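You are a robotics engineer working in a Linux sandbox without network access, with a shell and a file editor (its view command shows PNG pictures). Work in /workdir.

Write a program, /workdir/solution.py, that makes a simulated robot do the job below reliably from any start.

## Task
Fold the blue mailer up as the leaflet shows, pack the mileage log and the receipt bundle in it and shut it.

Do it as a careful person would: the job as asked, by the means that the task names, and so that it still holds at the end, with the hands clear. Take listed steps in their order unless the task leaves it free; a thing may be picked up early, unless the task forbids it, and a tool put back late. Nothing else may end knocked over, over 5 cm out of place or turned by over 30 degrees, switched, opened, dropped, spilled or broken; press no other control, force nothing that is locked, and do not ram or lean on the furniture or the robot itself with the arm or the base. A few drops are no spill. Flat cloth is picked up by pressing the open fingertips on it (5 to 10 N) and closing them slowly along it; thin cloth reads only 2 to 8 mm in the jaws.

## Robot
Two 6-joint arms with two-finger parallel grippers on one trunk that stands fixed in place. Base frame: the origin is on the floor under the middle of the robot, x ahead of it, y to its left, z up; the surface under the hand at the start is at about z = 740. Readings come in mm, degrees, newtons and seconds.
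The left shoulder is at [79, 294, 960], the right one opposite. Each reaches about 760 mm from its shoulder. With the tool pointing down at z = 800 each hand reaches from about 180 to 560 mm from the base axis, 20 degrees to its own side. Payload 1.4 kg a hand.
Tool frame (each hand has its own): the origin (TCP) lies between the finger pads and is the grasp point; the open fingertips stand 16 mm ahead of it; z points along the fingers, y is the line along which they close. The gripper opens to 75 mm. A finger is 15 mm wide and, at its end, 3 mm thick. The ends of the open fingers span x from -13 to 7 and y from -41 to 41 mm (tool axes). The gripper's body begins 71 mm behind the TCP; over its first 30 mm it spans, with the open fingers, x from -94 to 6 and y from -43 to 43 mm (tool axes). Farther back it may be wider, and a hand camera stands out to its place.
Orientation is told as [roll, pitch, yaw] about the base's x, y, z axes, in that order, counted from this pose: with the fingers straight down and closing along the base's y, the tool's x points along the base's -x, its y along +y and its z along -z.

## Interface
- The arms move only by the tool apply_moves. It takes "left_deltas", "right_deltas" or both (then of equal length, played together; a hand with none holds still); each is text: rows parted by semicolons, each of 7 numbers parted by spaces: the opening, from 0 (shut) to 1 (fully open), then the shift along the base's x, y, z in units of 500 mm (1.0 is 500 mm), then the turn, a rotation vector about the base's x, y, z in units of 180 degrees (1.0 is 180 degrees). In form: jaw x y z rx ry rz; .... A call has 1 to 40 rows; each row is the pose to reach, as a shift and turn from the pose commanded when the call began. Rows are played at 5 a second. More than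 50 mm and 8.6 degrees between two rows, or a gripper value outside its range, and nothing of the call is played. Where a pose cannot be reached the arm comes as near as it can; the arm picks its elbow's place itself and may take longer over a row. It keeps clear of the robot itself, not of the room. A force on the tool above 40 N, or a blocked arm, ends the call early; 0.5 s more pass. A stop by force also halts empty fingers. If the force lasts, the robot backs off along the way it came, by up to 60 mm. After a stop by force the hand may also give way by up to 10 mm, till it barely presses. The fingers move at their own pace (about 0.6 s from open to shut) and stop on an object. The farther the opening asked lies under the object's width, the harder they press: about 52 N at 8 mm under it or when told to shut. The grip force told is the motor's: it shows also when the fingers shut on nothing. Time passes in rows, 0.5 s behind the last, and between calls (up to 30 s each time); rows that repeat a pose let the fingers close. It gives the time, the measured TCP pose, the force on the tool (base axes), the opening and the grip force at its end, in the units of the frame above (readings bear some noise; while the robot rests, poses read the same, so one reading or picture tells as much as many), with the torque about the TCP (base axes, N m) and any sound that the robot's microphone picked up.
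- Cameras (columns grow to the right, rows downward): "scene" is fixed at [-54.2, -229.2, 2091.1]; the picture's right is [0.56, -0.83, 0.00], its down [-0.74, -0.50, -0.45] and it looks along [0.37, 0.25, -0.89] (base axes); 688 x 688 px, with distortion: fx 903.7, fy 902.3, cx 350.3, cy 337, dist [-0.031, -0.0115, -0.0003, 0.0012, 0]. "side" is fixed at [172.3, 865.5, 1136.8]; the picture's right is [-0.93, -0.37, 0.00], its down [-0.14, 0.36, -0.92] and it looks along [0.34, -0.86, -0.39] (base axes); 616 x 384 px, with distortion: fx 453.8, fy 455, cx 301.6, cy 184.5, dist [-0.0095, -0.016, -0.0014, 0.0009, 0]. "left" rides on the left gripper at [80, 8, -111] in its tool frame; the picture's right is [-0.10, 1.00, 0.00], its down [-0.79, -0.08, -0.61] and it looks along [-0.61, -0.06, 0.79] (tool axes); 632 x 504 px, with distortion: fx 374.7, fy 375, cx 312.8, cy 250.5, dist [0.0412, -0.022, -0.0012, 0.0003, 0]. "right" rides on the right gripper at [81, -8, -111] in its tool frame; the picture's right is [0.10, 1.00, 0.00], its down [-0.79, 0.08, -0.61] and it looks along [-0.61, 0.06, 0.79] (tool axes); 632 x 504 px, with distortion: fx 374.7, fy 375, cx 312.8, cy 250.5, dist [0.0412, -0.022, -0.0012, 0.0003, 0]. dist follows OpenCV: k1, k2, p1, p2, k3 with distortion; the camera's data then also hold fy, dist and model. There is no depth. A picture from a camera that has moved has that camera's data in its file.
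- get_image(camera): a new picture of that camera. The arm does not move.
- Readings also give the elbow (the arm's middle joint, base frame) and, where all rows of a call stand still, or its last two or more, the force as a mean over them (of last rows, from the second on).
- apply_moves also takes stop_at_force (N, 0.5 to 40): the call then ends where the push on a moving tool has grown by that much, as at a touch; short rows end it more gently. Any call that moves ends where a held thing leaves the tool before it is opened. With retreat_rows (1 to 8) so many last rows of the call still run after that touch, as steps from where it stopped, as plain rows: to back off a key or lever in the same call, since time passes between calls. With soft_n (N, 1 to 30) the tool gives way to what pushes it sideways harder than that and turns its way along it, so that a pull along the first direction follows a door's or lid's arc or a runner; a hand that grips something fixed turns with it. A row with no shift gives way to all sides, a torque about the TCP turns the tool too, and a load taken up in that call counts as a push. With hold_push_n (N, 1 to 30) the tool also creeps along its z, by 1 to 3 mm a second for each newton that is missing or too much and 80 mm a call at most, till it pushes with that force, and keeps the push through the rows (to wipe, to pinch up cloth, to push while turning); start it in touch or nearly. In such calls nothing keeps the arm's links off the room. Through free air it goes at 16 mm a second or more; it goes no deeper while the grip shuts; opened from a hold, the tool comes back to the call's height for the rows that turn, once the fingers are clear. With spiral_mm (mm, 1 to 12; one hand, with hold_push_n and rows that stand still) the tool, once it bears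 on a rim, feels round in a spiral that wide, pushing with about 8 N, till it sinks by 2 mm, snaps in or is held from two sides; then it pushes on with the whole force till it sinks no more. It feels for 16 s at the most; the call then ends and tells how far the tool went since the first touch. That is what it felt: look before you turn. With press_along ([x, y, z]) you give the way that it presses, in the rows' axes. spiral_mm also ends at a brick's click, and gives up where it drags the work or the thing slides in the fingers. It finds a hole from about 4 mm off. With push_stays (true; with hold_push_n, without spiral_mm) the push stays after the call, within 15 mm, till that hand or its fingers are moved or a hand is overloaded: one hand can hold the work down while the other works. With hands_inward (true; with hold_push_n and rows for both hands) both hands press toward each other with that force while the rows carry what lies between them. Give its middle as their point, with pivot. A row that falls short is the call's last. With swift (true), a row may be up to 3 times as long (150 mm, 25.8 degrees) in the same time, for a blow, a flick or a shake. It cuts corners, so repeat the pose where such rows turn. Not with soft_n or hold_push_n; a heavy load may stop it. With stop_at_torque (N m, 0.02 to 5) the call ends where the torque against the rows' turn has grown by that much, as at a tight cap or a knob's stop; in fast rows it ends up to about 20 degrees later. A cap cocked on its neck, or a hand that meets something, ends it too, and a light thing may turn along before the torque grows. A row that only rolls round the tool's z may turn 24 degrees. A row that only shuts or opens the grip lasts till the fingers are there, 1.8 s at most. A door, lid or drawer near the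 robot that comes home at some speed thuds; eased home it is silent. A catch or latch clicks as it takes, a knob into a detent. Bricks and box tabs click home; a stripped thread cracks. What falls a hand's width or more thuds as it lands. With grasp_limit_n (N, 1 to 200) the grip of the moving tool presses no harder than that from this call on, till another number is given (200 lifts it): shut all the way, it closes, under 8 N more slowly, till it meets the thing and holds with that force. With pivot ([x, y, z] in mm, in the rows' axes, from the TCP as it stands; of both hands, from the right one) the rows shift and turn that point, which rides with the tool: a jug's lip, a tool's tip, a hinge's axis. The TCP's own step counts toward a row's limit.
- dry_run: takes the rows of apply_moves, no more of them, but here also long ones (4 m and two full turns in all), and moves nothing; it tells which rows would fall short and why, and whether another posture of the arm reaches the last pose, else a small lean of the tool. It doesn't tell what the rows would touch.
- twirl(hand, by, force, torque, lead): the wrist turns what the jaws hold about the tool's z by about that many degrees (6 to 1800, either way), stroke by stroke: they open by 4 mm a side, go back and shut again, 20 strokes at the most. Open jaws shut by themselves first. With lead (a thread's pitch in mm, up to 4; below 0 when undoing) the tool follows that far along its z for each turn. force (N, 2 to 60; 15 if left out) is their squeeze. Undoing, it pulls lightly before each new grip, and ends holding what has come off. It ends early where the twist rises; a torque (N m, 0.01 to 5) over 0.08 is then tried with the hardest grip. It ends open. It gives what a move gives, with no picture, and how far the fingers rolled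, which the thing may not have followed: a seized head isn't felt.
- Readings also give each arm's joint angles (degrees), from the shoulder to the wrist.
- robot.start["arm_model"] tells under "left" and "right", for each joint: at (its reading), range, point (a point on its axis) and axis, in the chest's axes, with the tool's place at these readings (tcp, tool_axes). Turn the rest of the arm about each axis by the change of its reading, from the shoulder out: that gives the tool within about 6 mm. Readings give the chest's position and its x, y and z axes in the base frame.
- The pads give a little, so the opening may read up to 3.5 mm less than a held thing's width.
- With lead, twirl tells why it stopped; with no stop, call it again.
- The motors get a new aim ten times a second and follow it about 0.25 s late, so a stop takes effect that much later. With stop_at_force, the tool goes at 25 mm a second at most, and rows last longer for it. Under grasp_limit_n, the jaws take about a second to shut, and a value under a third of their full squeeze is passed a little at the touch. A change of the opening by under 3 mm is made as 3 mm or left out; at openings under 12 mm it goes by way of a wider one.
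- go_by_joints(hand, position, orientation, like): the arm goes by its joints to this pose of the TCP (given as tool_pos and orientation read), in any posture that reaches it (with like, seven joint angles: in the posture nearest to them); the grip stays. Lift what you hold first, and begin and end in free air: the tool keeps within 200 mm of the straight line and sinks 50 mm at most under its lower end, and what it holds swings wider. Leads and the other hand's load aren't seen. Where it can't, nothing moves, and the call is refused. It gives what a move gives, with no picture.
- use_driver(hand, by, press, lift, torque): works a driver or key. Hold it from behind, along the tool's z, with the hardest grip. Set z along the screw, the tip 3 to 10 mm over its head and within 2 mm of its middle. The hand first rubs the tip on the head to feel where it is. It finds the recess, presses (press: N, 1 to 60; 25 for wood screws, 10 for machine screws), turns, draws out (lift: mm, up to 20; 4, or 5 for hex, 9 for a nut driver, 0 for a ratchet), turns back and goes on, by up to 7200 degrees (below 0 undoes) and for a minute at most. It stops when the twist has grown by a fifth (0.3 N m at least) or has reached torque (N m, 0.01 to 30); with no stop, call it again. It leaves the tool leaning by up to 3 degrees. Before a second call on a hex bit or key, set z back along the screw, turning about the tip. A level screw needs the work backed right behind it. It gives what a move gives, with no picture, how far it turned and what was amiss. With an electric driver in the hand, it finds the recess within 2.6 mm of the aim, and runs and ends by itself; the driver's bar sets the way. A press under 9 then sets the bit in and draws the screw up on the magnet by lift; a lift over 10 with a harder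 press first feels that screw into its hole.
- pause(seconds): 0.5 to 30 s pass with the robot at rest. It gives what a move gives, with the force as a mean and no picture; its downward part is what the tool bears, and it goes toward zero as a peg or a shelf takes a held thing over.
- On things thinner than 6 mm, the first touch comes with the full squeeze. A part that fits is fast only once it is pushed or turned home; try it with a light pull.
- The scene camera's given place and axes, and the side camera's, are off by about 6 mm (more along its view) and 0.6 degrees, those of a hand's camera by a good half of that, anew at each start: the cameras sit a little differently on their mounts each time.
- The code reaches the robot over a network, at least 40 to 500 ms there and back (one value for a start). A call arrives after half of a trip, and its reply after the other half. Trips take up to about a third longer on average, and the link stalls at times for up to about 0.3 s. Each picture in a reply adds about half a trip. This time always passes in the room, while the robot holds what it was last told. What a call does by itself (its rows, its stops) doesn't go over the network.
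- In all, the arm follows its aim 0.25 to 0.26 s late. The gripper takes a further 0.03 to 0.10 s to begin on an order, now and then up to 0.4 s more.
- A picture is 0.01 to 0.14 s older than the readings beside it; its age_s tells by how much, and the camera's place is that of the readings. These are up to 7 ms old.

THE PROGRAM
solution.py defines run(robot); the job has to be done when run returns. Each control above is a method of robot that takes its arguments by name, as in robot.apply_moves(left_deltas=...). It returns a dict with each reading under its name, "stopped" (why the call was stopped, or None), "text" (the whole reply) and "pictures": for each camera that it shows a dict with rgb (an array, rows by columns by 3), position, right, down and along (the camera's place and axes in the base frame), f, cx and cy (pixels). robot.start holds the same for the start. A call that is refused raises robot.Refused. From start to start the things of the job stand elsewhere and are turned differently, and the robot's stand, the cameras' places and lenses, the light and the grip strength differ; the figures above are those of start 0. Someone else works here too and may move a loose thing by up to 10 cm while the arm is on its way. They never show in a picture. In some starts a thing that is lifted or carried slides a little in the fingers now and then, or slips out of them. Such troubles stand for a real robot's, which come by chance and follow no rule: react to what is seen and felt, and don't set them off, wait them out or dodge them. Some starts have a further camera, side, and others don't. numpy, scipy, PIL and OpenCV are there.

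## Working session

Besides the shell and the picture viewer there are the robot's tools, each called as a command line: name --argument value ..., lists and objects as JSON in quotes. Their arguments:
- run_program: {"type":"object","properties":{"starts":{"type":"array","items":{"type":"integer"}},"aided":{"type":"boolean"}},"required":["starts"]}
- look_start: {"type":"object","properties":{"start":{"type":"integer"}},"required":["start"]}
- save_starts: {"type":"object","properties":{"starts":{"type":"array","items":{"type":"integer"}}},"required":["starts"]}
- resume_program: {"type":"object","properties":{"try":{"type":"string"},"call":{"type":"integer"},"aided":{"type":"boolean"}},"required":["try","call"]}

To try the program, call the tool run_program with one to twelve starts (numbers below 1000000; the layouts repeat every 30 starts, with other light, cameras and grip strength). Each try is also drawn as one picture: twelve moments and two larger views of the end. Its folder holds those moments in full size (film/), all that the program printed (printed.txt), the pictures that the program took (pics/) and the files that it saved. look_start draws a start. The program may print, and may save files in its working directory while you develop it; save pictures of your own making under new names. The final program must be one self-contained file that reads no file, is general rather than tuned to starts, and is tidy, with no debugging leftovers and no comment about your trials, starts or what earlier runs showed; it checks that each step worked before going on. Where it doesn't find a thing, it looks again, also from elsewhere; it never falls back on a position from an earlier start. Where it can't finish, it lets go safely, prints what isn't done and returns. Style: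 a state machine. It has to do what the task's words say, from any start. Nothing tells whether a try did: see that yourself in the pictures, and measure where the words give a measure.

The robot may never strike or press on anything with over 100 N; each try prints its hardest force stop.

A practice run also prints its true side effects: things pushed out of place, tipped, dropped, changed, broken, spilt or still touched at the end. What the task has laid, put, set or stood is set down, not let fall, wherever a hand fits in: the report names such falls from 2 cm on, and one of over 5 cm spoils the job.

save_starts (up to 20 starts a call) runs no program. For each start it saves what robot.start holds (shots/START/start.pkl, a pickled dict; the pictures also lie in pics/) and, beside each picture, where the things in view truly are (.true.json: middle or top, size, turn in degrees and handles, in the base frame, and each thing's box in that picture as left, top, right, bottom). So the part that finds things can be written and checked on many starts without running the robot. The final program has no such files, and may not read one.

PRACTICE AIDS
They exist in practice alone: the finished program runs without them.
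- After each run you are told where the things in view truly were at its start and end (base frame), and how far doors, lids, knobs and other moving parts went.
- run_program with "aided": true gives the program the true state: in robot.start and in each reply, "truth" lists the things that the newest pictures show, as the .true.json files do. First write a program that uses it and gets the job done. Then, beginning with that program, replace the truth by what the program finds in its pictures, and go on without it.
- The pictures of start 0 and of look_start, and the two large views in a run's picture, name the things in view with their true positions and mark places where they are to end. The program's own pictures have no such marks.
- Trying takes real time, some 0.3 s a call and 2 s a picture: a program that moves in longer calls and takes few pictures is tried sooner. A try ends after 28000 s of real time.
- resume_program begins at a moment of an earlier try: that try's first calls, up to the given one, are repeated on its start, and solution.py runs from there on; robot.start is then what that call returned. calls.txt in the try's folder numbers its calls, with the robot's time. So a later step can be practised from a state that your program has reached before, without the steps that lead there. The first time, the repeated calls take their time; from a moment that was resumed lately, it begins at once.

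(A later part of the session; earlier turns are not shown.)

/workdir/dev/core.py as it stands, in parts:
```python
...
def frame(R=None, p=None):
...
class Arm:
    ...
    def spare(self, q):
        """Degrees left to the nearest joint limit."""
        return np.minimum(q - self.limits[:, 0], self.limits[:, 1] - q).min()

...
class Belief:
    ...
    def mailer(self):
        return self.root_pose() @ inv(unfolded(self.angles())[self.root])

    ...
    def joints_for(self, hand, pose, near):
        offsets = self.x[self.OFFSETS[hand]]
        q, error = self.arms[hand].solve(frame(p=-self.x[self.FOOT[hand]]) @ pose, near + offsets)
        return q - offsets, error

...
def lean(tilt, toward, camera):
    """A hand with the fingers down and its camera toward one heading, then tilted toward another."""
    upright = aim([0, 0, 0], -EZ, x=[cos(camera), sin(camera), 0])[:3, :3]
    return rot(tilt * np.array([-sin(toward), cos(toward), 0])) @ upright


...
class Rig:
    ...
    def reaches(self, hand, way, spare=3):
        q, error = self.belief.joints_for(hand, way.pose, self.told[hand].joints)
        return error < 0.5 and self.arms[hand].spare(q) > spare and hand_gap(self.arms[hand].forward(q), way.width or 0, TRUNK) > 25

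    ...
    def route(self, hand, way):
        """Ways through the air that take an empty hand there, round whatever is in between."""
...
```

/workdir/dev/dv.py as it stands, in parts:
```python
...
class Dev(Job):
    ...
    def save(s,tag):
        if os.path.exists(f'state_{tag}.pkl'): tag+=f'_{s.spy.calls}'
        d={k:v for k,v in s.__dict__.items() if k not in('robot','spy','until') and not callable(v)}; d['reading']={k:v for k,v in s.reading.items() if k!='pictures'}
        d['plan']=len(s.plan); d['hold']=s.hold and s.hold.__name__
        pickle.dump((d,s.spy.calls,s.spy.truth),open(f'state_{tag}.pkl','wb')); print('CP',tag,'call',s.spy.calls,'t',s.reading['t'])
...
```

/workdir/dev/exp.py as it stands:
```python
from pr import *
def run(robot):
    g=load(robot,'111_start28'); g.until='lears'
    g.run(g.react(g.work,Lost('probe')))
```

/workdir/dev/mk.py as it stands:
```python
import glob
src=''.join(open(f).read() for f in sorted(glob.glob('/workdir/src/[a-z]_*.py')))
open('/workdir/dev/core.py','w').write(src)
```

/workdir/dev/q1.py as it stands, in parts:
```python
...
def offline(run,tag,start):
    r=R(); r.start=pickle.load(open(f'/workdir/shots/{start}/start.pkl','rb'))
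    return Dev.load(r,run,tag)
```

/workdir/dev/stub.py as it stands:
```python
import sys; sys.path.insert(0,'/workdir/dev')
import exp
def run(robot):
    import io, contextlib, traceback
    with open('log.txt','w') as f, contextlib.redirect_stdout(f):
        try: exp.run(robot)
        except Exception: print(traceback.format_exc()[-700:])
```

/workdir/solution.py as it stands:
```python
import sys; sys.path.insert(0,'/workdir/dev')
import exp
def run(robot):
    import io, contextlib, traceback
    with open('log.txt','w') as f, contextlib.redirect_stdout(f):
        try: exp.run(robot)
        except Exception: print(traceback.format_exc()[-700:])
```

```bash
cd /workdir; cat dev/dv.py; cat dev/pr.py; cat ll; cat lg
```

```text
from core import *
import sys,pickle,os,time,glob,traceback
np.set_printoptions(precision=1,suppress=True,linewidth=200)
FAKE=False
def short(n): return ''.join(w[0] for w in n.split())
TAGS='bw fw lears lraise rbw llock rears rraise rlock log bundle rwing tuck lwing shut'.split()
class Spy:
    """logs truth and odd texts"""
    def __init__(s,robot): s.calls=0; s.robot=robot; s.Refused=robot.Refused; s.start=robot.start; s.truth={}; s.fresh=[]; s.take(robot.start,True)
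    def take(s,r,quiet=False):
        if r.get('truth'):
            s.fresh=[t['name'].replace('blue mailer ','') for t in r['truth']]; s.truth.update(zip(s.fresh,r['truth']))
        if 'left_tool_pos' in r:
            s.r=r; extra=[l[:150].replace('; the commanded pose is now the measured one','').replace('the held thing left the tool','LEFT') for l in r['text'].split('\n') if l and not l.startswith(('t:','left_','right_','chest','left joints','right joints','stops so far'))]
            if extra and not quiet: print('   >>',r['t'],extra)
        elif 'heard' in str(r.get('text')): print('   >> (pic)',[l for l in r['text'].split('\n') if 'heard' in l])
        return r
    def __getattr__(s,n):
        f=getattr(s.robot,n)
        def call(**k):
            s.calls+=1; return s.take(f(**k))
        return call
    def angles(s):
        m=s.truth.get('blue mailer')
        if not m: return ''
        return f"box {np.round(m['centre']).astype(int).tolist()} {m['yaw']+90:.0f} tilt {m['tilt']} "+' '.join(f"{short(n)}={s.truth[n]['now']:.0f}" for n in CREASES if n in s.fresh and abs(s.truth[n]['now'])>.9)
class Dev(Job):
    until=None
    def __init__(s,robot):
        s.n=0; s.spy=Spy(robot); super().__init__(s.spy)
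    def dump(s,data,cam,tag,**more):
        s.n+=1
        pickle.dump(dict(data,cam=cam,tag=tag,read={k:v for k,v in s.reading.items() if k not in('pictures','truth','text')},truth=dict(s.spy.truth),fresh=s.spy.fresh,x=s.belief.x.copy(),cov=s.belief.cov.copy(),slack=s.belief.slack.copy(),anchor=s.belief.anchor.copy(),root=s.belief.root,**more),open(f'snap_{s.n:03d}_{cam}.pkl','wb'))
    def picture(s,camera,tag=''):
        pic=super().picture(camera)
        s.dump(dict(rgb=pic.rgb,position=pic.pose[:3,3],right=pic.pose[:3,0],down=pic.pose[:3,1],along=pic.pose[:3,2],f=pic.focal[0],fy=pic.focal[1],cx=pic.centre[0],cy=pic.centre[1],dist=pic.dist),camera,tag,hidden=np.packbits(pic.hidden),joints=pic.joints,mount=pic.mount,width=pic.width,own=True); return pic
    def look(s,camera,*a,**k):
        seen=None
        try: seen=super().look(camera,*a,**k); return seen
        finally:
            B=s.belief.mailer(); T=s.spy.truth
            err=' '.join(f"{short(n)}{s.belief.angle(n)-T[n]['now']:+.0f}" for n in CREASES if n in s.spy.fresh and abs(s.belief.angle(n)-T[n]['now'])>7)
            print(f"  look {s.n} {camera} {seen.met if seen else '-'}/{seen.due if seen else '-'} at {put(B,[0,0,1.5])} {heading(B[:3,0]):.0f} tilt {np.degrees(np.arccos(min(1,B[2,2]))):.0f}",' '.join(f'{short(n)}={a:.0f}' for n,a in s.belief.angles().items() if abs(a)>2),'| TRUE',s.spy.angles(),'| ERR '+err if err else '')
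    def snap(s,tag,*cams):
        for c in cams or('side',):
            try: s.dump(s.listen(s.spy.get_image(camera=c))['pictures'][c],c,tag)
            except s.robot.Refused: pass
        print(f"[{tag}] t={s.reading['t']:.0f}",s.spy.angles())
    def move(s,**k):
        super().move(**k)
        f=sys._getframe(1).f_code.co_name
        if not FAKE and (f=='flatten_wall' and k['step']==3 or f=='seat_tab' and k.get('step')==3):
            h=[h for h in HANDS if h in k][0]; r=s.reading
            print(f"  {f[:4]} {h} t={r['t']} cmd={s.told[h].width:.1f} w={s.width(h)} G={r[h+'_gripper_force']} Fz={r[h+'_ft_force'][2]} tip={s.tip_on_mailer(h)} clicks={s.clicks}")
    def peek(s,cam='side'): s.listen(s.spy.get_image(camera=cam))
    def say(s,tag,*hands,at=TIP):
        o=''; B=s.belief.mailer()
        for h in hands: o+=f" | {h[0].upper()} tip {put(inv(B)@s.tool(h),at)} F {B[:3,:3].T@np.array(s.reading.get(h+'_mean force',s.reading[h+'_ft_force']))} w {s.width(h)}"
        print(f' {tag}',s.spy.angles(),o)
    def trust(s):
        for n in CREASES:
            if n in s.spy.truth: s.belief.expect(n,s.spy.truth[n]['now'],1)
    def tag(s): return TAGS[len(PLAN)-len(s.plan)] if s.plan else 'end'
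    def work(s):
        tag=s.tag(); s.save('pre_'+tag)
        nxt=super().work(); s.snap(tag,'scene')
        return None if tag==s.until else nxt
    def search(s):
        nxt=super().search(); s.save('search_'+s.tag()); return nxt
    def react(s,state,trouble):
        print('!!',s.tag(),state.__name__,'>'.join(f.name for f in traceback.extract_tb(trouble.__traceback__)[1:]),'call',s.spy.calls,'snap',s.n+1)
        s.snap('TROUBLE','scene','left','right','side'); s.save(f'trouble{s.spy.calls}')
        return super().react(state,trouble)
    def save(s,tag):
        if os.path.exists(f'state_{tag}.pkl'): tag+=f'_{s.spy.calls}'
        d={k:v for k,v in s.__dict__.items() if k not in('robot','spy','until') and not callable(v)}; d['reading']={k:v for k,v in s.reading.items() if k!='pictures'}
        d['plan']=len(s.plan); d['hold']=s.hold and s.hold.__name__
        pickle.dump((d,s.spy.calls,s.spy.truth),open(f'state_{tag}.pkl','wb')); print('CP',tag,'call',s.spy.calls,'t',s.reading['t'])
    @classmethod
    def load(cls,robot,run,tag):
        s=cls.__new__(cls); s.robot=s.spy=Spy(robot); Job.__init__(s,s.spy)
        d,s.spy.calls,s.spy.truth=pickle.load(open(glob.glob(f'/workdir/runs/{run}*/state_{tag}.pkl')[0],'rb')); s.__dict__.update(d)
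        s.plan=PLAN[len(PLAN)-d['plan']:]; s.hold=d['hold'] and getattr(Holding,d['hold'])
        return s
def _truth_pose(s,item):
    t=s.spy.truth.get(item.name); return t and np.array(t['centre'],float)
def _see_item(s,camera,item,*a,**k):
    pose=Job.see_item(s,camera,item,*a,**k); c=_truth_pose(s,item)
    if c is not None: print(f'  item {s.n} {camera} {item.name[:7]}',None if pose is None else put(inv(pose),c)-[0,0,8],'' if item.name in s.spy.fresh else 'stale', 'in box',put(inv(flat(*s.spy.truth['blue mailer']['centre'][:2],s.spy.truth['blue mailer']['yaw']+90)),c) if c[1]>20 else '')
    return pose
def _seen_grip(s,item,grip):
    new=Job.seen_grip(s,item,grip); c=_truth_pose(s,item)
    if c is not None: print(f'  held {s.n} {item.name[:7]} moved',(new-grip)[:3,3],'truth in new frame',put(new@inv(s.tool('right')),c)-[0,0,8],'' if item.name in s.spy.fresh else 'stale')
    return new
Dev.see_item=_see_item; Dev.seen_grip=_seen_grip
from dv import *
def tab(g,hand):
    T=g.spy.truth; a={n:T[n]['now'] for n in CREASES if n in T}; s=SIDE[hand]
    P=unfolded(a)[hand+' inner wall']; p=put(P,[0,s*(STRIP_END+3.5),1.5])
    f=lambda n:('%5.1f'%T[n]['now'] if n in T else '  ?  ')+(' ' if n in g.seen else '*')
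    return 'fw %s bw %s ow %s wt %s iw %s'%tuple(f(n) for n in('front wall','back wall',hand+' outer wall',hand+' wall top',hand+' inner wall'))+' tab y %.1f z %.1f'%(s*p[1],p[2])
def show(g,tag,hand):
    g.seen=set()
    for c in('left','right'):
        g.peek(c); g.seen|=set(g.spy.fresh)
    B=g.belief.mailer(); r=g.reading
    print(f'{tag:9}',tab(g,hand),'| tip',put(inv(B)@g.tool(hand),TIP),'F',B[:3,:3].T@np.array(r.get(hand+'_mean force',r[hand+'_ft_force'])),'w',g.width(hand),'G',r[hand+'_gripper_force'])
def load(robot,*names):
    """finds the saved state whose time fits the resumed moment"""
    best=None
    for f in sorted(sum((glob.glob(f'/workdir/runs/{n}*/state_*.pkl') for n in names),[])):
        d=pickle.load(open(f,'rb'))[0]
        e=abs(d['reading']['t']-robot.start['t'])+sum(norm(np.subtract(d['reading'][h+'_tool_pos'],robot.start.get(h+'_tool_pos',d['reading'][h+'_tool_pos']))) for h in HANDS)
        if best is None or e<best[0]: best=(e,f)
    run,tag=best[1].split('/')[-2],best[1].split('state_')[1][:-4]; print('loaded',run,tag,round(best[0],1))
    return Dev.load(robot,run,tag)
#!/bin/bash
# short log: troubles and one line of steps
n=$(ls -d /workdir/runs/* | tail -1 | sed 's/.*runs\///; s/_.*//'); n=${1:-$n}
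for d in /workdir/runs/${n}_*; do echo "== $(basename $d)"; grep -v '^CP\|^  grip\|^  look\|^  File\|^    \|: LEFT' $d/log.txt | sed -E 's/\.0([],])/\1/g' | awk '/^\[TROUBLE/{print "";print;next} /^\[/{printf "%s%s ",$1,substr($2,3);next} /heard: click/{printf "(click %s) ",$2;next} {print "";print}' | grep -v '^$' | cut -c1-${W:-260}; done
#!/bin/bash
n=$(ls -d /workdir/runs/* | tail -1 | sed 's/.*runs\///; s/_.*//'); n=${1:-$n}
for d in /workdir/runs/${n}_*; do echo $d; grep -v '^CP\|stops so far: [0-9]*, the hardest at [0-9]* N.\]' $d/log.txt | sed -E "${S:-s/^$//}" | cut -c1-${W:-210}; grep '^CP' $d/log.txt | awk '{printf "%s=%s ",$2,$4}'; echo; done
```

```bash
cd /workdir; python3 -c "
from PIL import Image
im=Image.open('runs/117_start28/film.png'); print(im.size); im.thumbnail((1500,1500)); im.save('pics/v.png')"
```

```text
(1280, 1000)
```

View /workdir/pics/v.png

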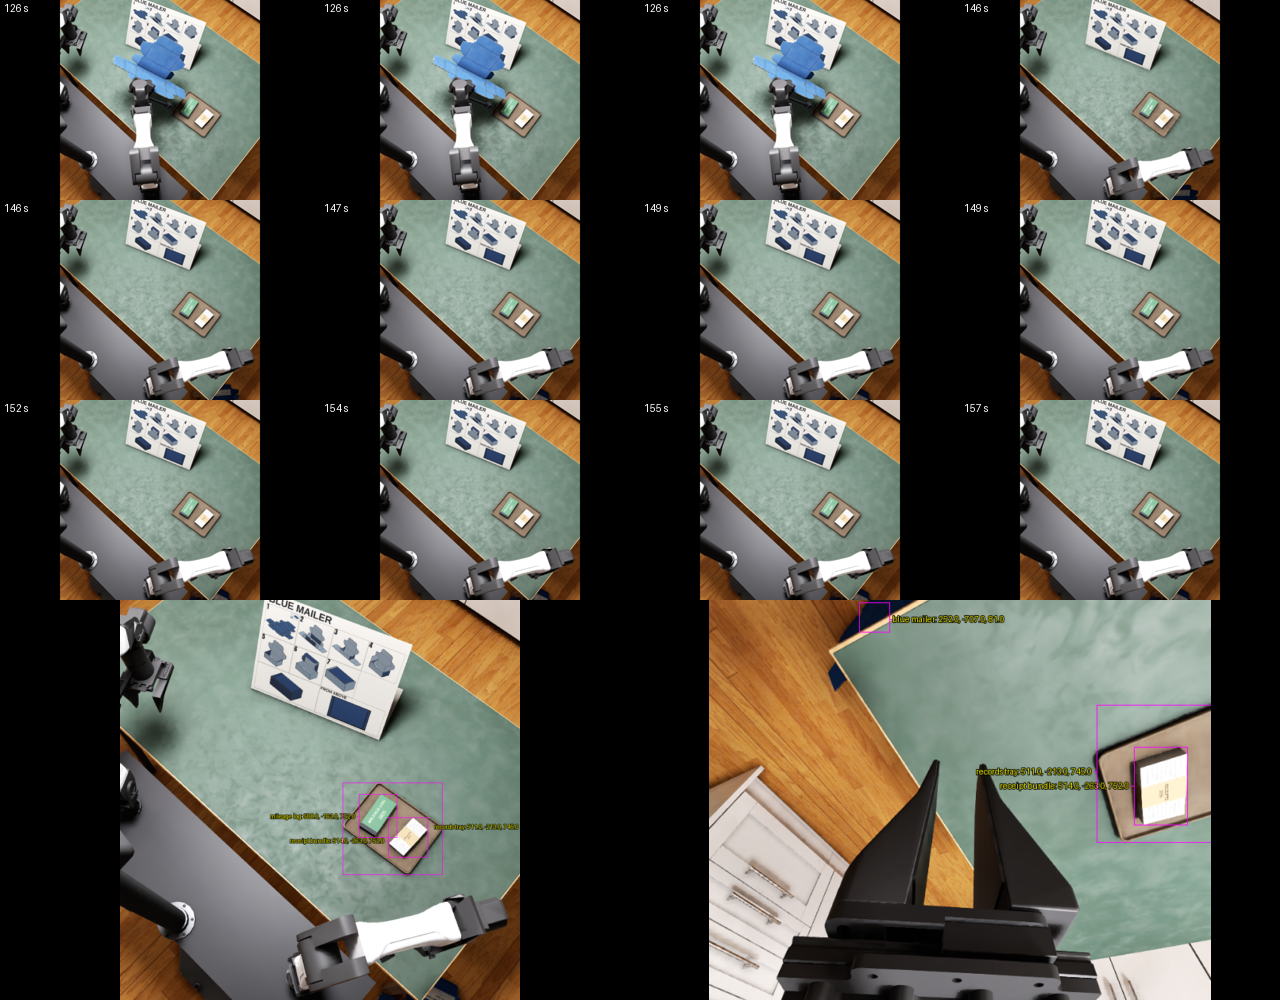

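```bash
cd /workdir/dev; python3 mk.py; cp core.py ../solution.py; printf 'from dv import *\ndef run(robot):\n    Dev(robot).run()\n' > exp.py; cat q1.py; cat fake.py | head -120
```

```text
from dv import *
import glob
class R:
    class Refused(Exception): pass
def offline(run,tag,start):
    r=R(); r.start=pickle.load(open(f'/workdir/shots/{start}/start.pkl','rb'))
    return Dev.load(r,run,tag)
"""kinematic dry run of exp.run: python3 fake.py [start]"""
import dv,os,sys,core,numpy as np,pickle,time
from core import *
import clear
N=int(sys.argv[1]) if len(sys.argv)>1 else 27
class Fake:
    class Refused(Exception): pass
    def pause(s,**k): return s.start
    go_by_joints=pause
    start=pickle.load(open(f'/workdir/shots/{N}/start.pkl','rb'))
import json
TR={t['name']:t for f in __import__('glob').glob(f'/workdir/shots/{N}/pics/*.true.json') for t in json.load(open(f))['things']}
import inspect
def STEP(): return [f.function for f in inspect.stack(0) if f.filename.endswith('core.py') and f.function not in ('move','go','grip','carry','go_any','play','relax','pinch')][0]
def STEP0(): return sys._getframe(2).f_code.co_name
MARG={}
def play(s,rows):
    for h in rows[0]:
        prev=s.told[h].pose; part=[r[h] for r in rows]
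        for pose,w,q in part:
            d=apart(prev,pose); prev=pose
            if d[0]>49 or d[1]>8.5: print('BIG ROW',d)
            if clear.margin(h,q)<2: print('LIMIT',STEP(),h,np.argmin(np.minimum(q-s.arms[h].limits[:,0],s.arms[h].limits[:,1]-q)))
            k=(s.tag(),STEP(),h[0]); L=s.arms[h].limits; m=np.minimum(q-L[:,0],L[:,1]-q); o=MARG.get(k,(99,0,999)); MARG[k]=(*min(o[:2],(m.min(),m.argmin())),min(o[2],q[2]))
            if hand_gap(pose,w,TRUNK)<20: print('TRUNK',STEP(),h,round(hand_gap(pose,w,TRUNK)/4)*4)
            X=put(pose,hand_points(round(w)))
            if h==s.holder and s.held is not None:
                C=put(pose@s.held@inv(unfolded(s.belief.angles())[s.belief.root]),card_points(s.belief.angles())); X=np.vstack([X,C])
                if clear.beamgap(C)<14: print('CARD-BEAM',STEP(),round(clear.beamgap(C)))
            X=X[X[:,1]>-40]
            if len(X) and len(s.room):
                d=(s.room[:,0].min()+.65*(X[:,2]-TABLE)-X[:,0]).min()*.84
                if d<5: print('LEAFLET',STEP(),h,round(d/5)*5)
        if os.environ.get('VERB') and STEP() in os.environ['VERB'].split(','):
            for pose,w,q in part[::2]+part[-1:]: print('    ',STEP(),h[0],q.round().astype(int),clear.show('',inv(s.belief.mailer())@s.belief.tool(h,q),w,s.belief.angles(),8))
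        s.told[h]=part[-1]
    if s.held is not None: s.belief.put_root(s.tool(s.holder)@s.held)
    s.reading['t']+=len(part)*.2+.8; return len(rows),None
def rep(s,tag,*a,**k):
    B=inv(s.belief.mailer()); o=f'{tag} t={s.reading["t"]:.0f}'
    for h in HANDS:
        w=s.goal[h]
        if norm((B@w.pose)[:3,3])<260: o+=f"  {h[0].upper()} {put(B@w.pose,TIP)} q{s.told[h].joints.round().astype(int)}"+clear.show('',B@w.pose,w.width,s.belief.angles(),5)
    print(o,'gap %.0f'%clear.handgap(*s.told['left'][:2],*s.told['right'][:2]))
D=dv.Dev; D.play=play; D.snap=D.say=rep; D.peek=D.save=D.trust=lambda *a,**k:None; D.picture=lambda *a,**k:None
D.look=lambda *a,**k:Sighting(100,100)
D.tool=lambda s,h:s.goal[h].pose if hasattr(s,'goal') else s.read_pose(h); D.joints=lambda s,h:s.told[h].joints if hasattr(s,'told') else Rig.joints(s,h)
def wd(s,h):
    if not hasattr(s,'told'): return 75
    if STEP0() in('pinch','flatten_wall'): return 9
    return 0 if STEP0()=='take_by_slot' else max(2.,s.told[h].width)
D.width=wd
D.tip_on_mailer=lambda s,h,point=TIP:put(inv(s.belief.mailer())@s.tool(h),point)-[0,0,3*(abs(put(inv(s.belief.mailer())@s.tool(h),TIP)[1])>74)]
Belief.fit=lambda *a,**k:Sighting(100,100); Belief.after=lambda s,*a:(s,Sighting(100,100)); Belief.see_fingertips=lambda *a:None; Belief.camera=lambda *a:None
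m=TR['blue mailer']; core.find_outline=lambda *a:flat(*m['centre'][:2],m['yaw']+90)
Fake.start['right_gripper_force']=30
D.see_item=lambda s,c,it,*a,**k:flat(*TR[it.name]['centre'][:2],TR[it.name]['yaw'],744)
D.seen_grip=lambda s,it,g:g
_seat=D.seat_tab
def seat(s,h): _seat(s,h); s.clicks+=1
D.seat_tab=seat
core.find_lid=lambda *a:90; Belief.camera=lambda *a:np.eye(4)
dv.FAKE=True
if os.environ.get('ROUTES'):
    _go=D.go
    def go(s,h,way):
        t=time.time(); r=s.route(h,way); t=time.time()-t; C=s.card(); w=max(s.goal[h].width,r[-1].width) if r else 0
        P=[s.goal[h].pose]+[x.pose for x in r]; P=[between(a,b,k) for a,b in zip(P,P[1:]) for k in(0,.33,.67)]+P[-1:]
        G=np.array([hand_gap(p,w,C) for p in P]); T=np.r_[0,np.cumsum([apart(a,b)[0] for a,b in zip(P,P[1:])])]; mid=(T>60)&(T<T[-1]-60)
        if mid.any() and G[mid].min()<28 or t>.8: print('ROUTE',s.tag(),sys._getframe(1).f_code.co_name,h[0],'n',len(r),'ends %.0f %.0f mid %.0f cpu %.1f'%(G[0],G[-1],G[mid].min(initial=99),t))
        _go(s,h,way)
    D.go=go
exec(os.environ.get('PRE',''),core.__dict__)
t=time.time(); D(Fake()).run(); print('cpu',round(time.time()-t,1))

if os.environ.get('MARG'): print(' | '.join(f'{k[0]} {k[1]} {k[2]} m{v[0]:.0f}(j{v[1]}) e{v[2]:.0f}' for k,v in MARG.items() if k[0] in os.environ['MARG'].split(',') and (v[0]<12 or v[2]<55) and k[1]!='park'))
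```

run_program --starts '[30,31]'

```text
start 30: the program ran to its end; ended at 858 s after 329 calls; force stops 0; side effects: none; picture: runs/118_start30/film.png
truly, at the start (base frame, mm): blue mailer middle [359.0, 213.0, 741.0], turned -68.0 degrees; mileage log middle [499.0, -200.0, 752.0], turned -160.0 degrees; blue mailer inside top [362.0, 215.0, 743.0], turned -68.0 degrees; receipt bundle middle [471.0, -105.0, 752.0], turned -169.0 degrees; blue mailer front wall middle [291.0, 185.0, 741.0], turned to 0.0 degrees (shut 90.0, open 0.0); blue mailer left front ear middle [254.0, 278.0, 741.0], turned to -0.0 degrees (shut 90.0, open 0.0); blue mailer left outer wall middle [317.0, 316.0, 741.0], turned to -0.0 degrees (shut 90.0, open 0.0); blue mailer left wall top middle [305.0, 345.0, 741.0], turned to -0.0 degrees (shut 90.0, open 0.0); blue mailer back wall middle [427.0, 242.0, 741.0], turned to -0.0 degrees (shut 90.0, open 0.0); blue mailer left back ear middle [388.0, 333.0, 741.0], turned to 0.0 degrees (shut 90.0, open 0.0); blue mailer left inner wall middle [293.0, 372.0, 741.0], turned to -0.0 degrees (shut 90.0, open 0.0); blue mailer right front ear middle [330.0, 93.0, 741.0], turned to -0.0 degrees (shut 90.0, open 0.0); blue mailer right outer wall middle [401.0, 111.0, 741.0], turned to -0.0 degrees (shut 90.0, open 0.0); blue mailer right back ear middle [464.0, 149.0, 741.0], turned to 0.0 degrees (shut 90.0, open 0.0); blue mailer lid middle [494.0, 269.0, 741.0], turned to -0.0 degrees (shut 90.0, open 0.0); blue mailer left lid wing middle [459.0, 354.0, 741.0], turned to 0.0 degrees (shut 90.0, open 0.0)
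truly, at the end (base frame, mm): blue mailer middle [392.0, 133.0, 741.0], turned -80.0 degrees; mileage log middle [403.0, 132.0, 751.0], turned -80.0 degrees; blue mailer inside top [396.0, 133.0, 743.0], turned -80.0 degrees; receipt bundle middle [395.0, 131.0, 767.0], turned -80.0 degrees; blue mailer left wall top middle [379.0, 212.0, 796.0], turned to 93.2 degrees (shut 90.0, open 0.0); blue mailer left front ear middle [352.0, 207.0, 768.0], turned to 89.4 degrees (shut 90.0, open 0.0); blue mailer left outer wall middle [378.0, 215.0, 769.0], turned to 89.5 degrees (shut 90.0, open 0.0); blue mailer left inner wall middle [379.0, 208.0, 769.0], turned to 86.0 degrees (shut 90.0, open 0.0); blue mailer left lid wing middle [381.0, 204.0, 775.0], turned to 89.2 degrees (shut 90.0, open 0.0); blue mailer left back ear middle [404.0, 216.0, 767.0], turned to 89.4 degrees (shut 90.0, open 0.0); blue mailer lid middle [392.0, 133.0, 794.0], turned to 91.5 degrees (shut 90.0, open 0.0); blue mailer front wall middle [346.0, 125.0, 769.0], turned to 89.1 degrees (shut 90.0, open 0.0); blue mailer tuck flap middle [349.0, 125.0, 768.0], turned to 88.0 degrees (shut 90.0, open 0.0); blue mailer back wall middle [437.0, 140.0, 769.0], turned to 91.4 degrees (shut 90.0, open 0.0); records tray middle [485.0, -152.0, 745.0], turned -164.0 degrees; blue mailer right lid wing middle [405.0, 64.0, 775.0], turned to 95.1 degrees (shut 90.0, open 0.0)
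truly, parts that move: blue mailer front wall turns from 90 (shut) to 0 (open) degrees: 0 at the start, 0 to 104.9 on the way, 89.1 at the end; blue mailer left front ear turns from 90 (shut) to 0 (open) degrees: -0 at the start, -0 to 156.6 on the way, 89.4 at the end; blue mailer left outer wall turns from 90 (shut) to 0 (open) degrees: -0 at the start, -2.7 to 90.5 on the way, 89.5 at the end; blue mailer left wall top turns from 90 (shut) to 0 (open) degrees: -0 at the start, -2.5 to 99.2 on the way, 93.2 at the end; blue mailer back wall turns from 90 (shut) to 0 (open) degrees: -0 at the start, -0.3 to 155.1 on the way, 91.4 at the end; blue mailer left back ear turns from 90 (shut) to 0 (open) degrees: 0 at the start, -61.5 to 156.7 on the way, 89.4 at the end; blue mailer left inner wall turns from 90 (shut) to 0 (open) degrees: -0 at the start, -0.4 to 106.9 on the way, 86 at the end; blue mailer right front ear turns from 90 (shut) to 0 (open) degrees: -0 at the start, -0 to 157.2 on the way, 89.4 at the end
The mailer is folded, packed and shut.

start 31: the program ran to its end; ended at 769 s after 327 calls; force stops 0; side effects: none; picture: runs/118_start31/film.png
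truly, at the start (base frame, mm): blue mailer middle [264.0, 173.0, 741.0], turned -101.0 degrees; mileage log middle [350.0, -213.0, 752.0], turned -119.0 degrees; blue mailer inside top [267.0, 173.0, 743.0], turned -101.0 degrees; receipt bundle middle [266.0, -159.0, 752.0], turned -128.0 degrees; blue mailer back wall middle [336.0, 159.0, 741.0], turned to -0.0 degrees (shut 90.0, open 0.0); blue mailer left back ear middle [354.0, 257.0, 741.0], turned to 0.0 degrees (shut 90.0, open 0.0); blue mailer lid middle [407.0, 144.0, 741.0], turned to -0.0 degrees (shut 90.0, open 0.0); blue mailer left lid wing middle [425.0, 234.0, 741.0], turned to 0.0 degrees (shut 90.0, open 0.0); records tray middle [308.0, -186.0, 745.0], turned -123.0 degrees; blue mailer left outer wall middle [285.0, 282.0, 741.0], turned to -0.0 degrees (shut 90.0, open 0.0); blue mailer right inner wall middle [230.0, 5.0, 741.0], turned to -0.0 degrees (shut 90.0, open 0.0); blue mailer right back ear middle [315.0, 61.0, 741.0], turned to 0.0 degrees (shut 90.0, open 0.0); blue mailer right wall top middle [235.0, 34.0, 741.0], turned to -0.0 degrees (shut 90.0, open 0.0); blue mailer left wall top middle [292.0, 312.0, 741.0], turned to -0.0 degrees (shut 90.0, open 0.0); blue mailer right lid wing middle [389.0, 55.0, 741.0], turned to 0.0 degrees (shut 90.0, open 0.0); blue mailer tuck flap middle [474.0, 131.0, 741.0], turned to -0.0 degrees (shut 90.0, open 0.0)
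truly, at the end (base frame, mm): blue mailer middle [387.0, 135.0, 741.0], turned -80.0 degrees; mileage log middle [397.0, 131.0, 751.0], turned -79.0 degrees; blue mailer inside top [391.0, 136.0, 743.0], turned -80.0 degrees; receipt bundle middle [393.0, 128.0, 767.0], turned -80.0 degrees; blue mailer left wall top middle [374.0, 214.0, 796.0], turned to 92.6 degrees (shut 90.0, open 0.0); blue mailer left front ear middle [347.0, 209.0, 768.0], turned to 89.4 degrees (shut 90.0, open 0.0); blue mailer left outer wall middle [373.0, 217.0, 769.0], turned to 89.5 degrees (shut 90.0, open 0.0); blue mailer left inner wall middle [374.0, 210.0, 770.0], turned to 86.6 degrees (shut 90.0, open 0.0); blue mailer left lid wing middle [376.0, 207.0, 775.0], turned to 88.9 degrees (shut 90.0, open 0.0); blue mailer left back ear middle [399.0, 218.0, 767.0], turned to 89.4 degrees (shut 90.0, open 0.0); records tray middle [308.0, -186.0, 745.0], turned -123.0 degrees; blue mailer lid middle [387.0, 135.0, 794.0], turned to 91.5 degrees (shut 90.0, open 0.0); blue mailer front wall middle [341.0, 127.0, 769.0], turned to 89.1 degrees (shut 90.0, open 0.0); blue mailer tuck flap middle [344.0, 128.0, 768.0], turned to 88.0 degrees (shut 90.0, open 0.0); blue mailer back wall middle [432.0, 143.0, 769.0], turned to 91.4 degrees (shut 90.0, open 0.0); mailer leaflet middle [643.0, 269.0, 873.0], turned -73.0 degrees
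truly, parts that move: blue mailer back wall turns from 90 (shut) to 0 (open) degrees: -0 at the start, -0.5 to 153.9 on the way, 91.4 at the end; blue mailer left back ear turns from 90 (shut) to 0 (open) degrees: 0 at the start, -57.1 to 154.6 on the way, 89.4 at the end; blue mailer lid turns from 90 (shut) to 0 (open) degrees: -0 at the start, -2.3 to 91.5 on the way, 91.5 at the end; blue mailer left lid wing turns from 90 (shut) to 0 (open) degrees: 0 at the start, -0.1 to 154.5 on the way, 88.9 at the end; blue mailer left outer wall turns from 90 (shut) to 0 (open) degrees: -0 at the start, -3.6 to 90.4 on the way, 89.5 at the end; blue mailer right inner wall turns from 90 (shut) to 0 (open) degrees: -0 at the start, -0 to 110.7 on the way, 84.5 at the end; blue mailer right back ear turns from 90 (shut) to 0 (open) degrees: 0 at the start, -57.1 to 152.6 on the way, 89.4 at the end; blue mailer right wall top turns from 90 (shut) to 0 (open) degrees: -0 at the start, -0 to 99.3 on the way, 94.8 at the end
The mailer is folded, packed and shut.
```

```bash
cd /workdir; cp dev/core.py dev/core118.py; cp -r src dev/src_118; cp dev/stub.py solution.py; ls pics | head -50; ls runs/118_start30/pics | head -30; cat runs/118_start3*/printed.txt
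```

```text
a.png
avg.png
leaf.png
sheet0.png
sheet12.png
sheet18.png
sheet24.png
sheet6.png
v.png
000_left.json
000_left.png
000_right.json
000_right.png
000_scene.json
000_scene.png
000_side.json
000_side.png
002_scene.json
002_scene.png
010_left.json
010_left.png
012_left.json
012_left.png
015_left.json
015_left.png
020_right.json
020_right.png
022_right.json
022_right.png
025_right.json
025_right.png
028_scene.json
028_scene.png
033_scene.json
033_scene.png
034_left.json
034_left.png
046_left.json
046_left.png
The mailer is folded, packed and shut.
The mailer is folded, packed and shut.
```

View /workdir/runs/118_start30/film.png

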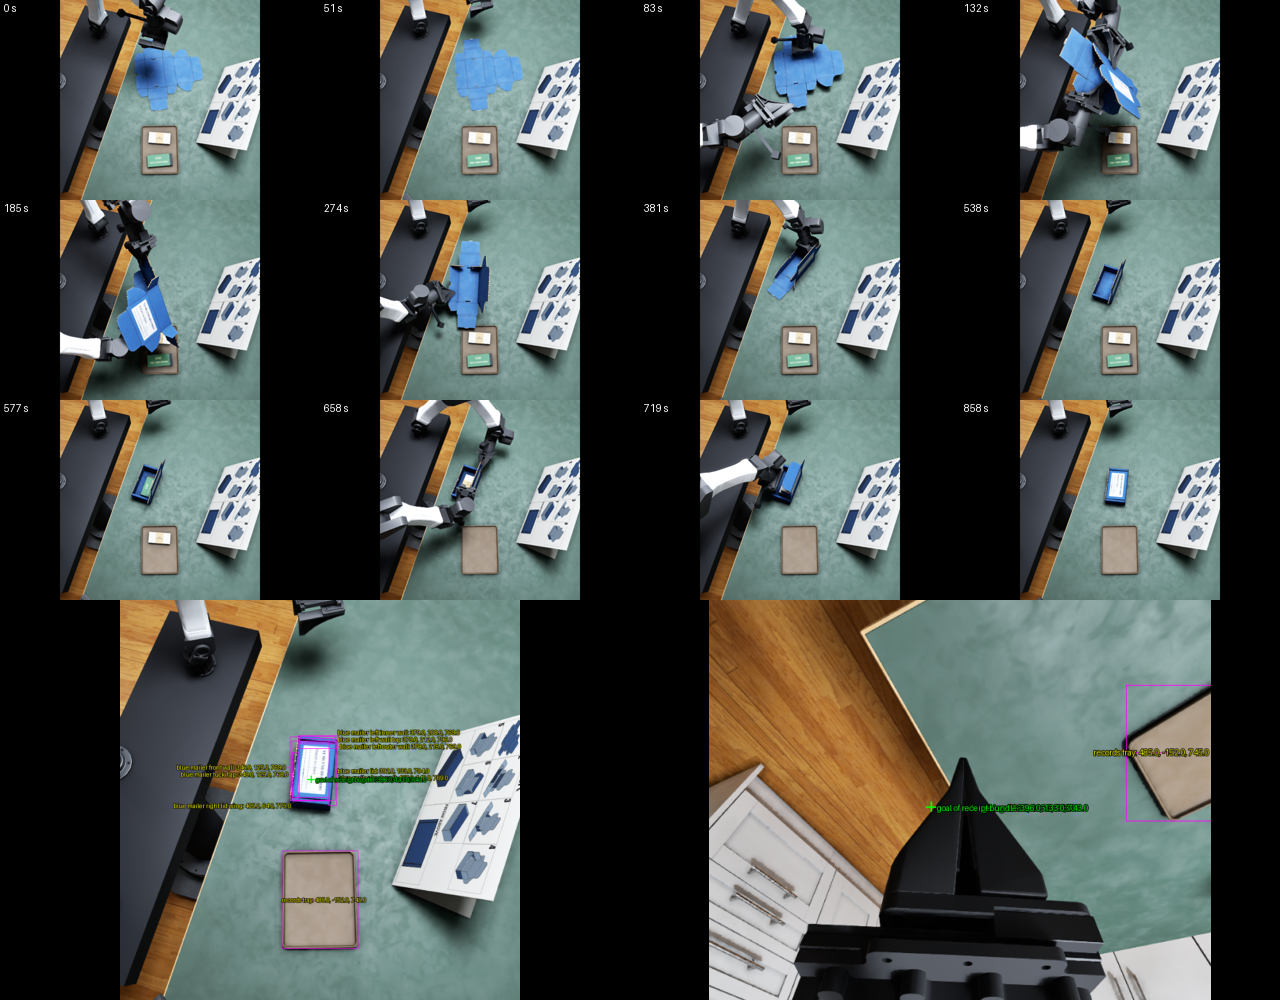

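View /workdir/pics/leaf.png

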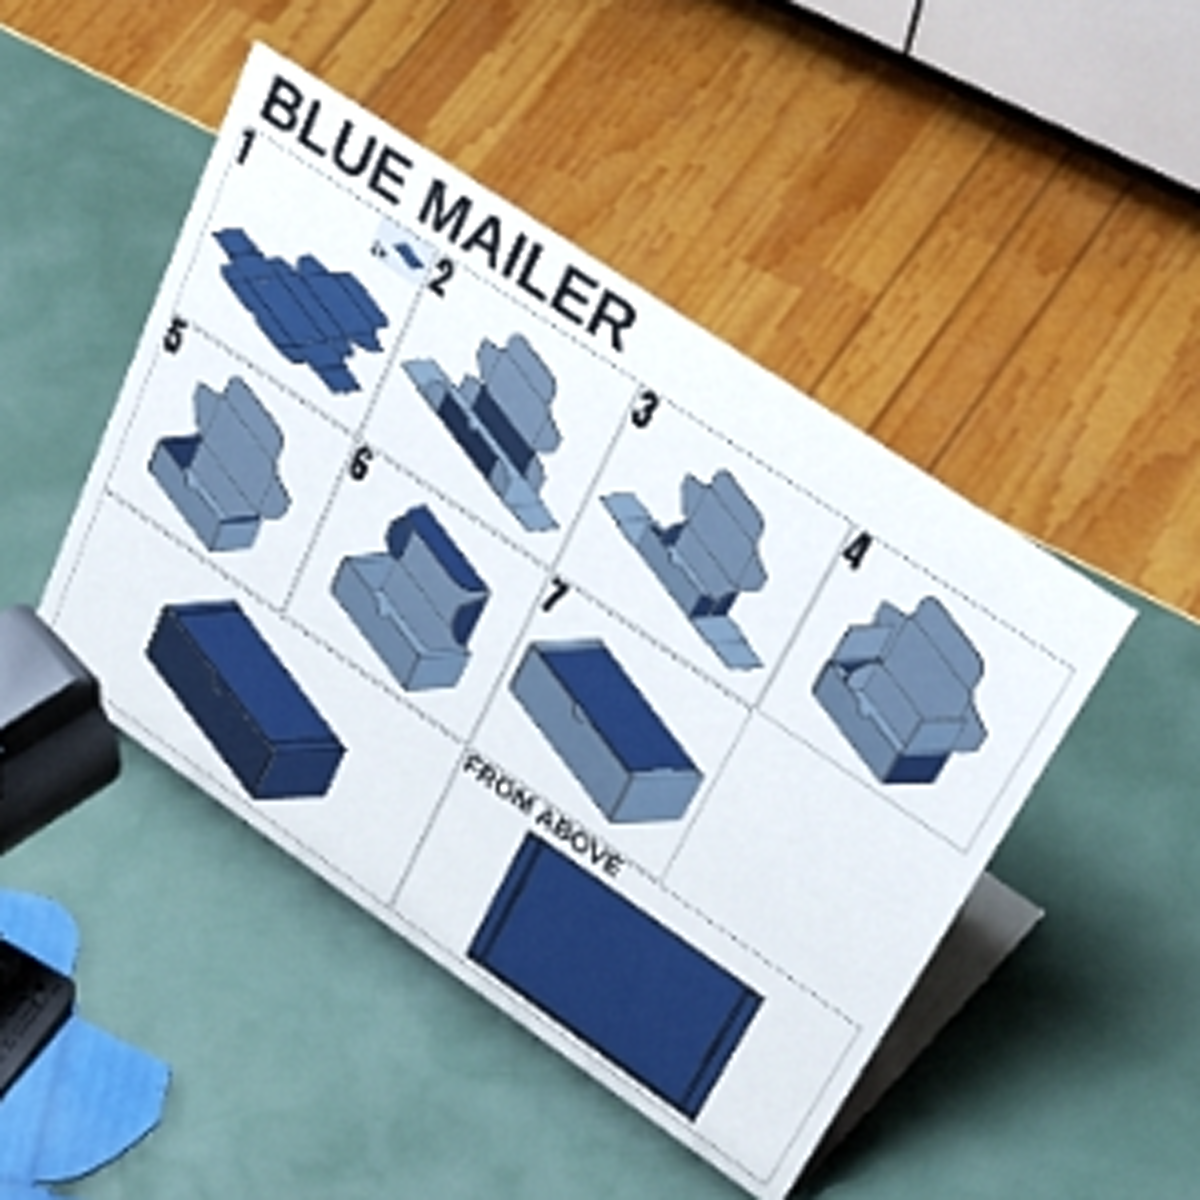

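```bash
cd /workdir/dev; cat > t10.py <<'E'
from q1 import *
g=offline('117_start28','trouble76',28)
print(g.belief.mailer(), g.belief.root, g.holder, g.held, g.astray)
for h in HANDS: print(h,g.told[h].pose[:3,3],g.told[h].width,g.goal[h].pose[:3,3],g.told[h].joints)
for place in SURVEY['left']:
    way=Way(frame(lean(0,0,180),place),FULL_WIDTH)
    q,e=g.belief.joints_for('left',way.pose,g.told['left'].joints)
    print(place,g.reaches('left',way),e,q,g.arms['left'].spare(q),len(g.route('left',way)))
for place in SURVEY['right']:
    way=Way(frame(lean(0,0,180),place),FULL_WIDTH)
    print(place,g.reaches('right',way),len(g.route('right',way)))
print(g.arms['left'].limits)
E
python3 t10.py
```

```text
[[  0.6  -0.8   0.  363.3]
 [  0.8   0.6   0.  148.1]
 [  0.    0.    1.  740. ]
 [  0.    0.    0.    1. ]] base None None set()
left [270.6 431.  952.6] 62.89147204507124 [270. 430. 950.] [-30.9   6.8 104.1  71.4  90.4  -3.8]
right [ 273.8 -433.4  954.9] 20.0 [ 270. -430.  950.] [-31.3   6.  104.1  70.5  90.2  -3.2]
(330, 140, 1080) False 155.8870843722833 [27.1 34.2 26.2 90.  90.4 24.2] -1.9678446462536243 0
(300, 320, 1060) False 40.9486494800979 [-3.6  8.4 76.5 90.  90.4 -6.5] -1.9678446462536243 0
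(330, -20, 1060) False 80.4905377181193 [45.4 51.8 11.2 90.  90.3 42.8] -1.9678446462536243 0
(300, -240, 1000) True 10
(440, -240, 1000) False 0
(370, -120, 1000) False 0
(370, -370, 1000) False 8
(270, -80, 1000) True 16
[[-148.  173.]
 [ -88.  118.]
 [   2.  175.]
 [ -88.   88.]
 [   2.  178.]
 [-118.  118.]]
```

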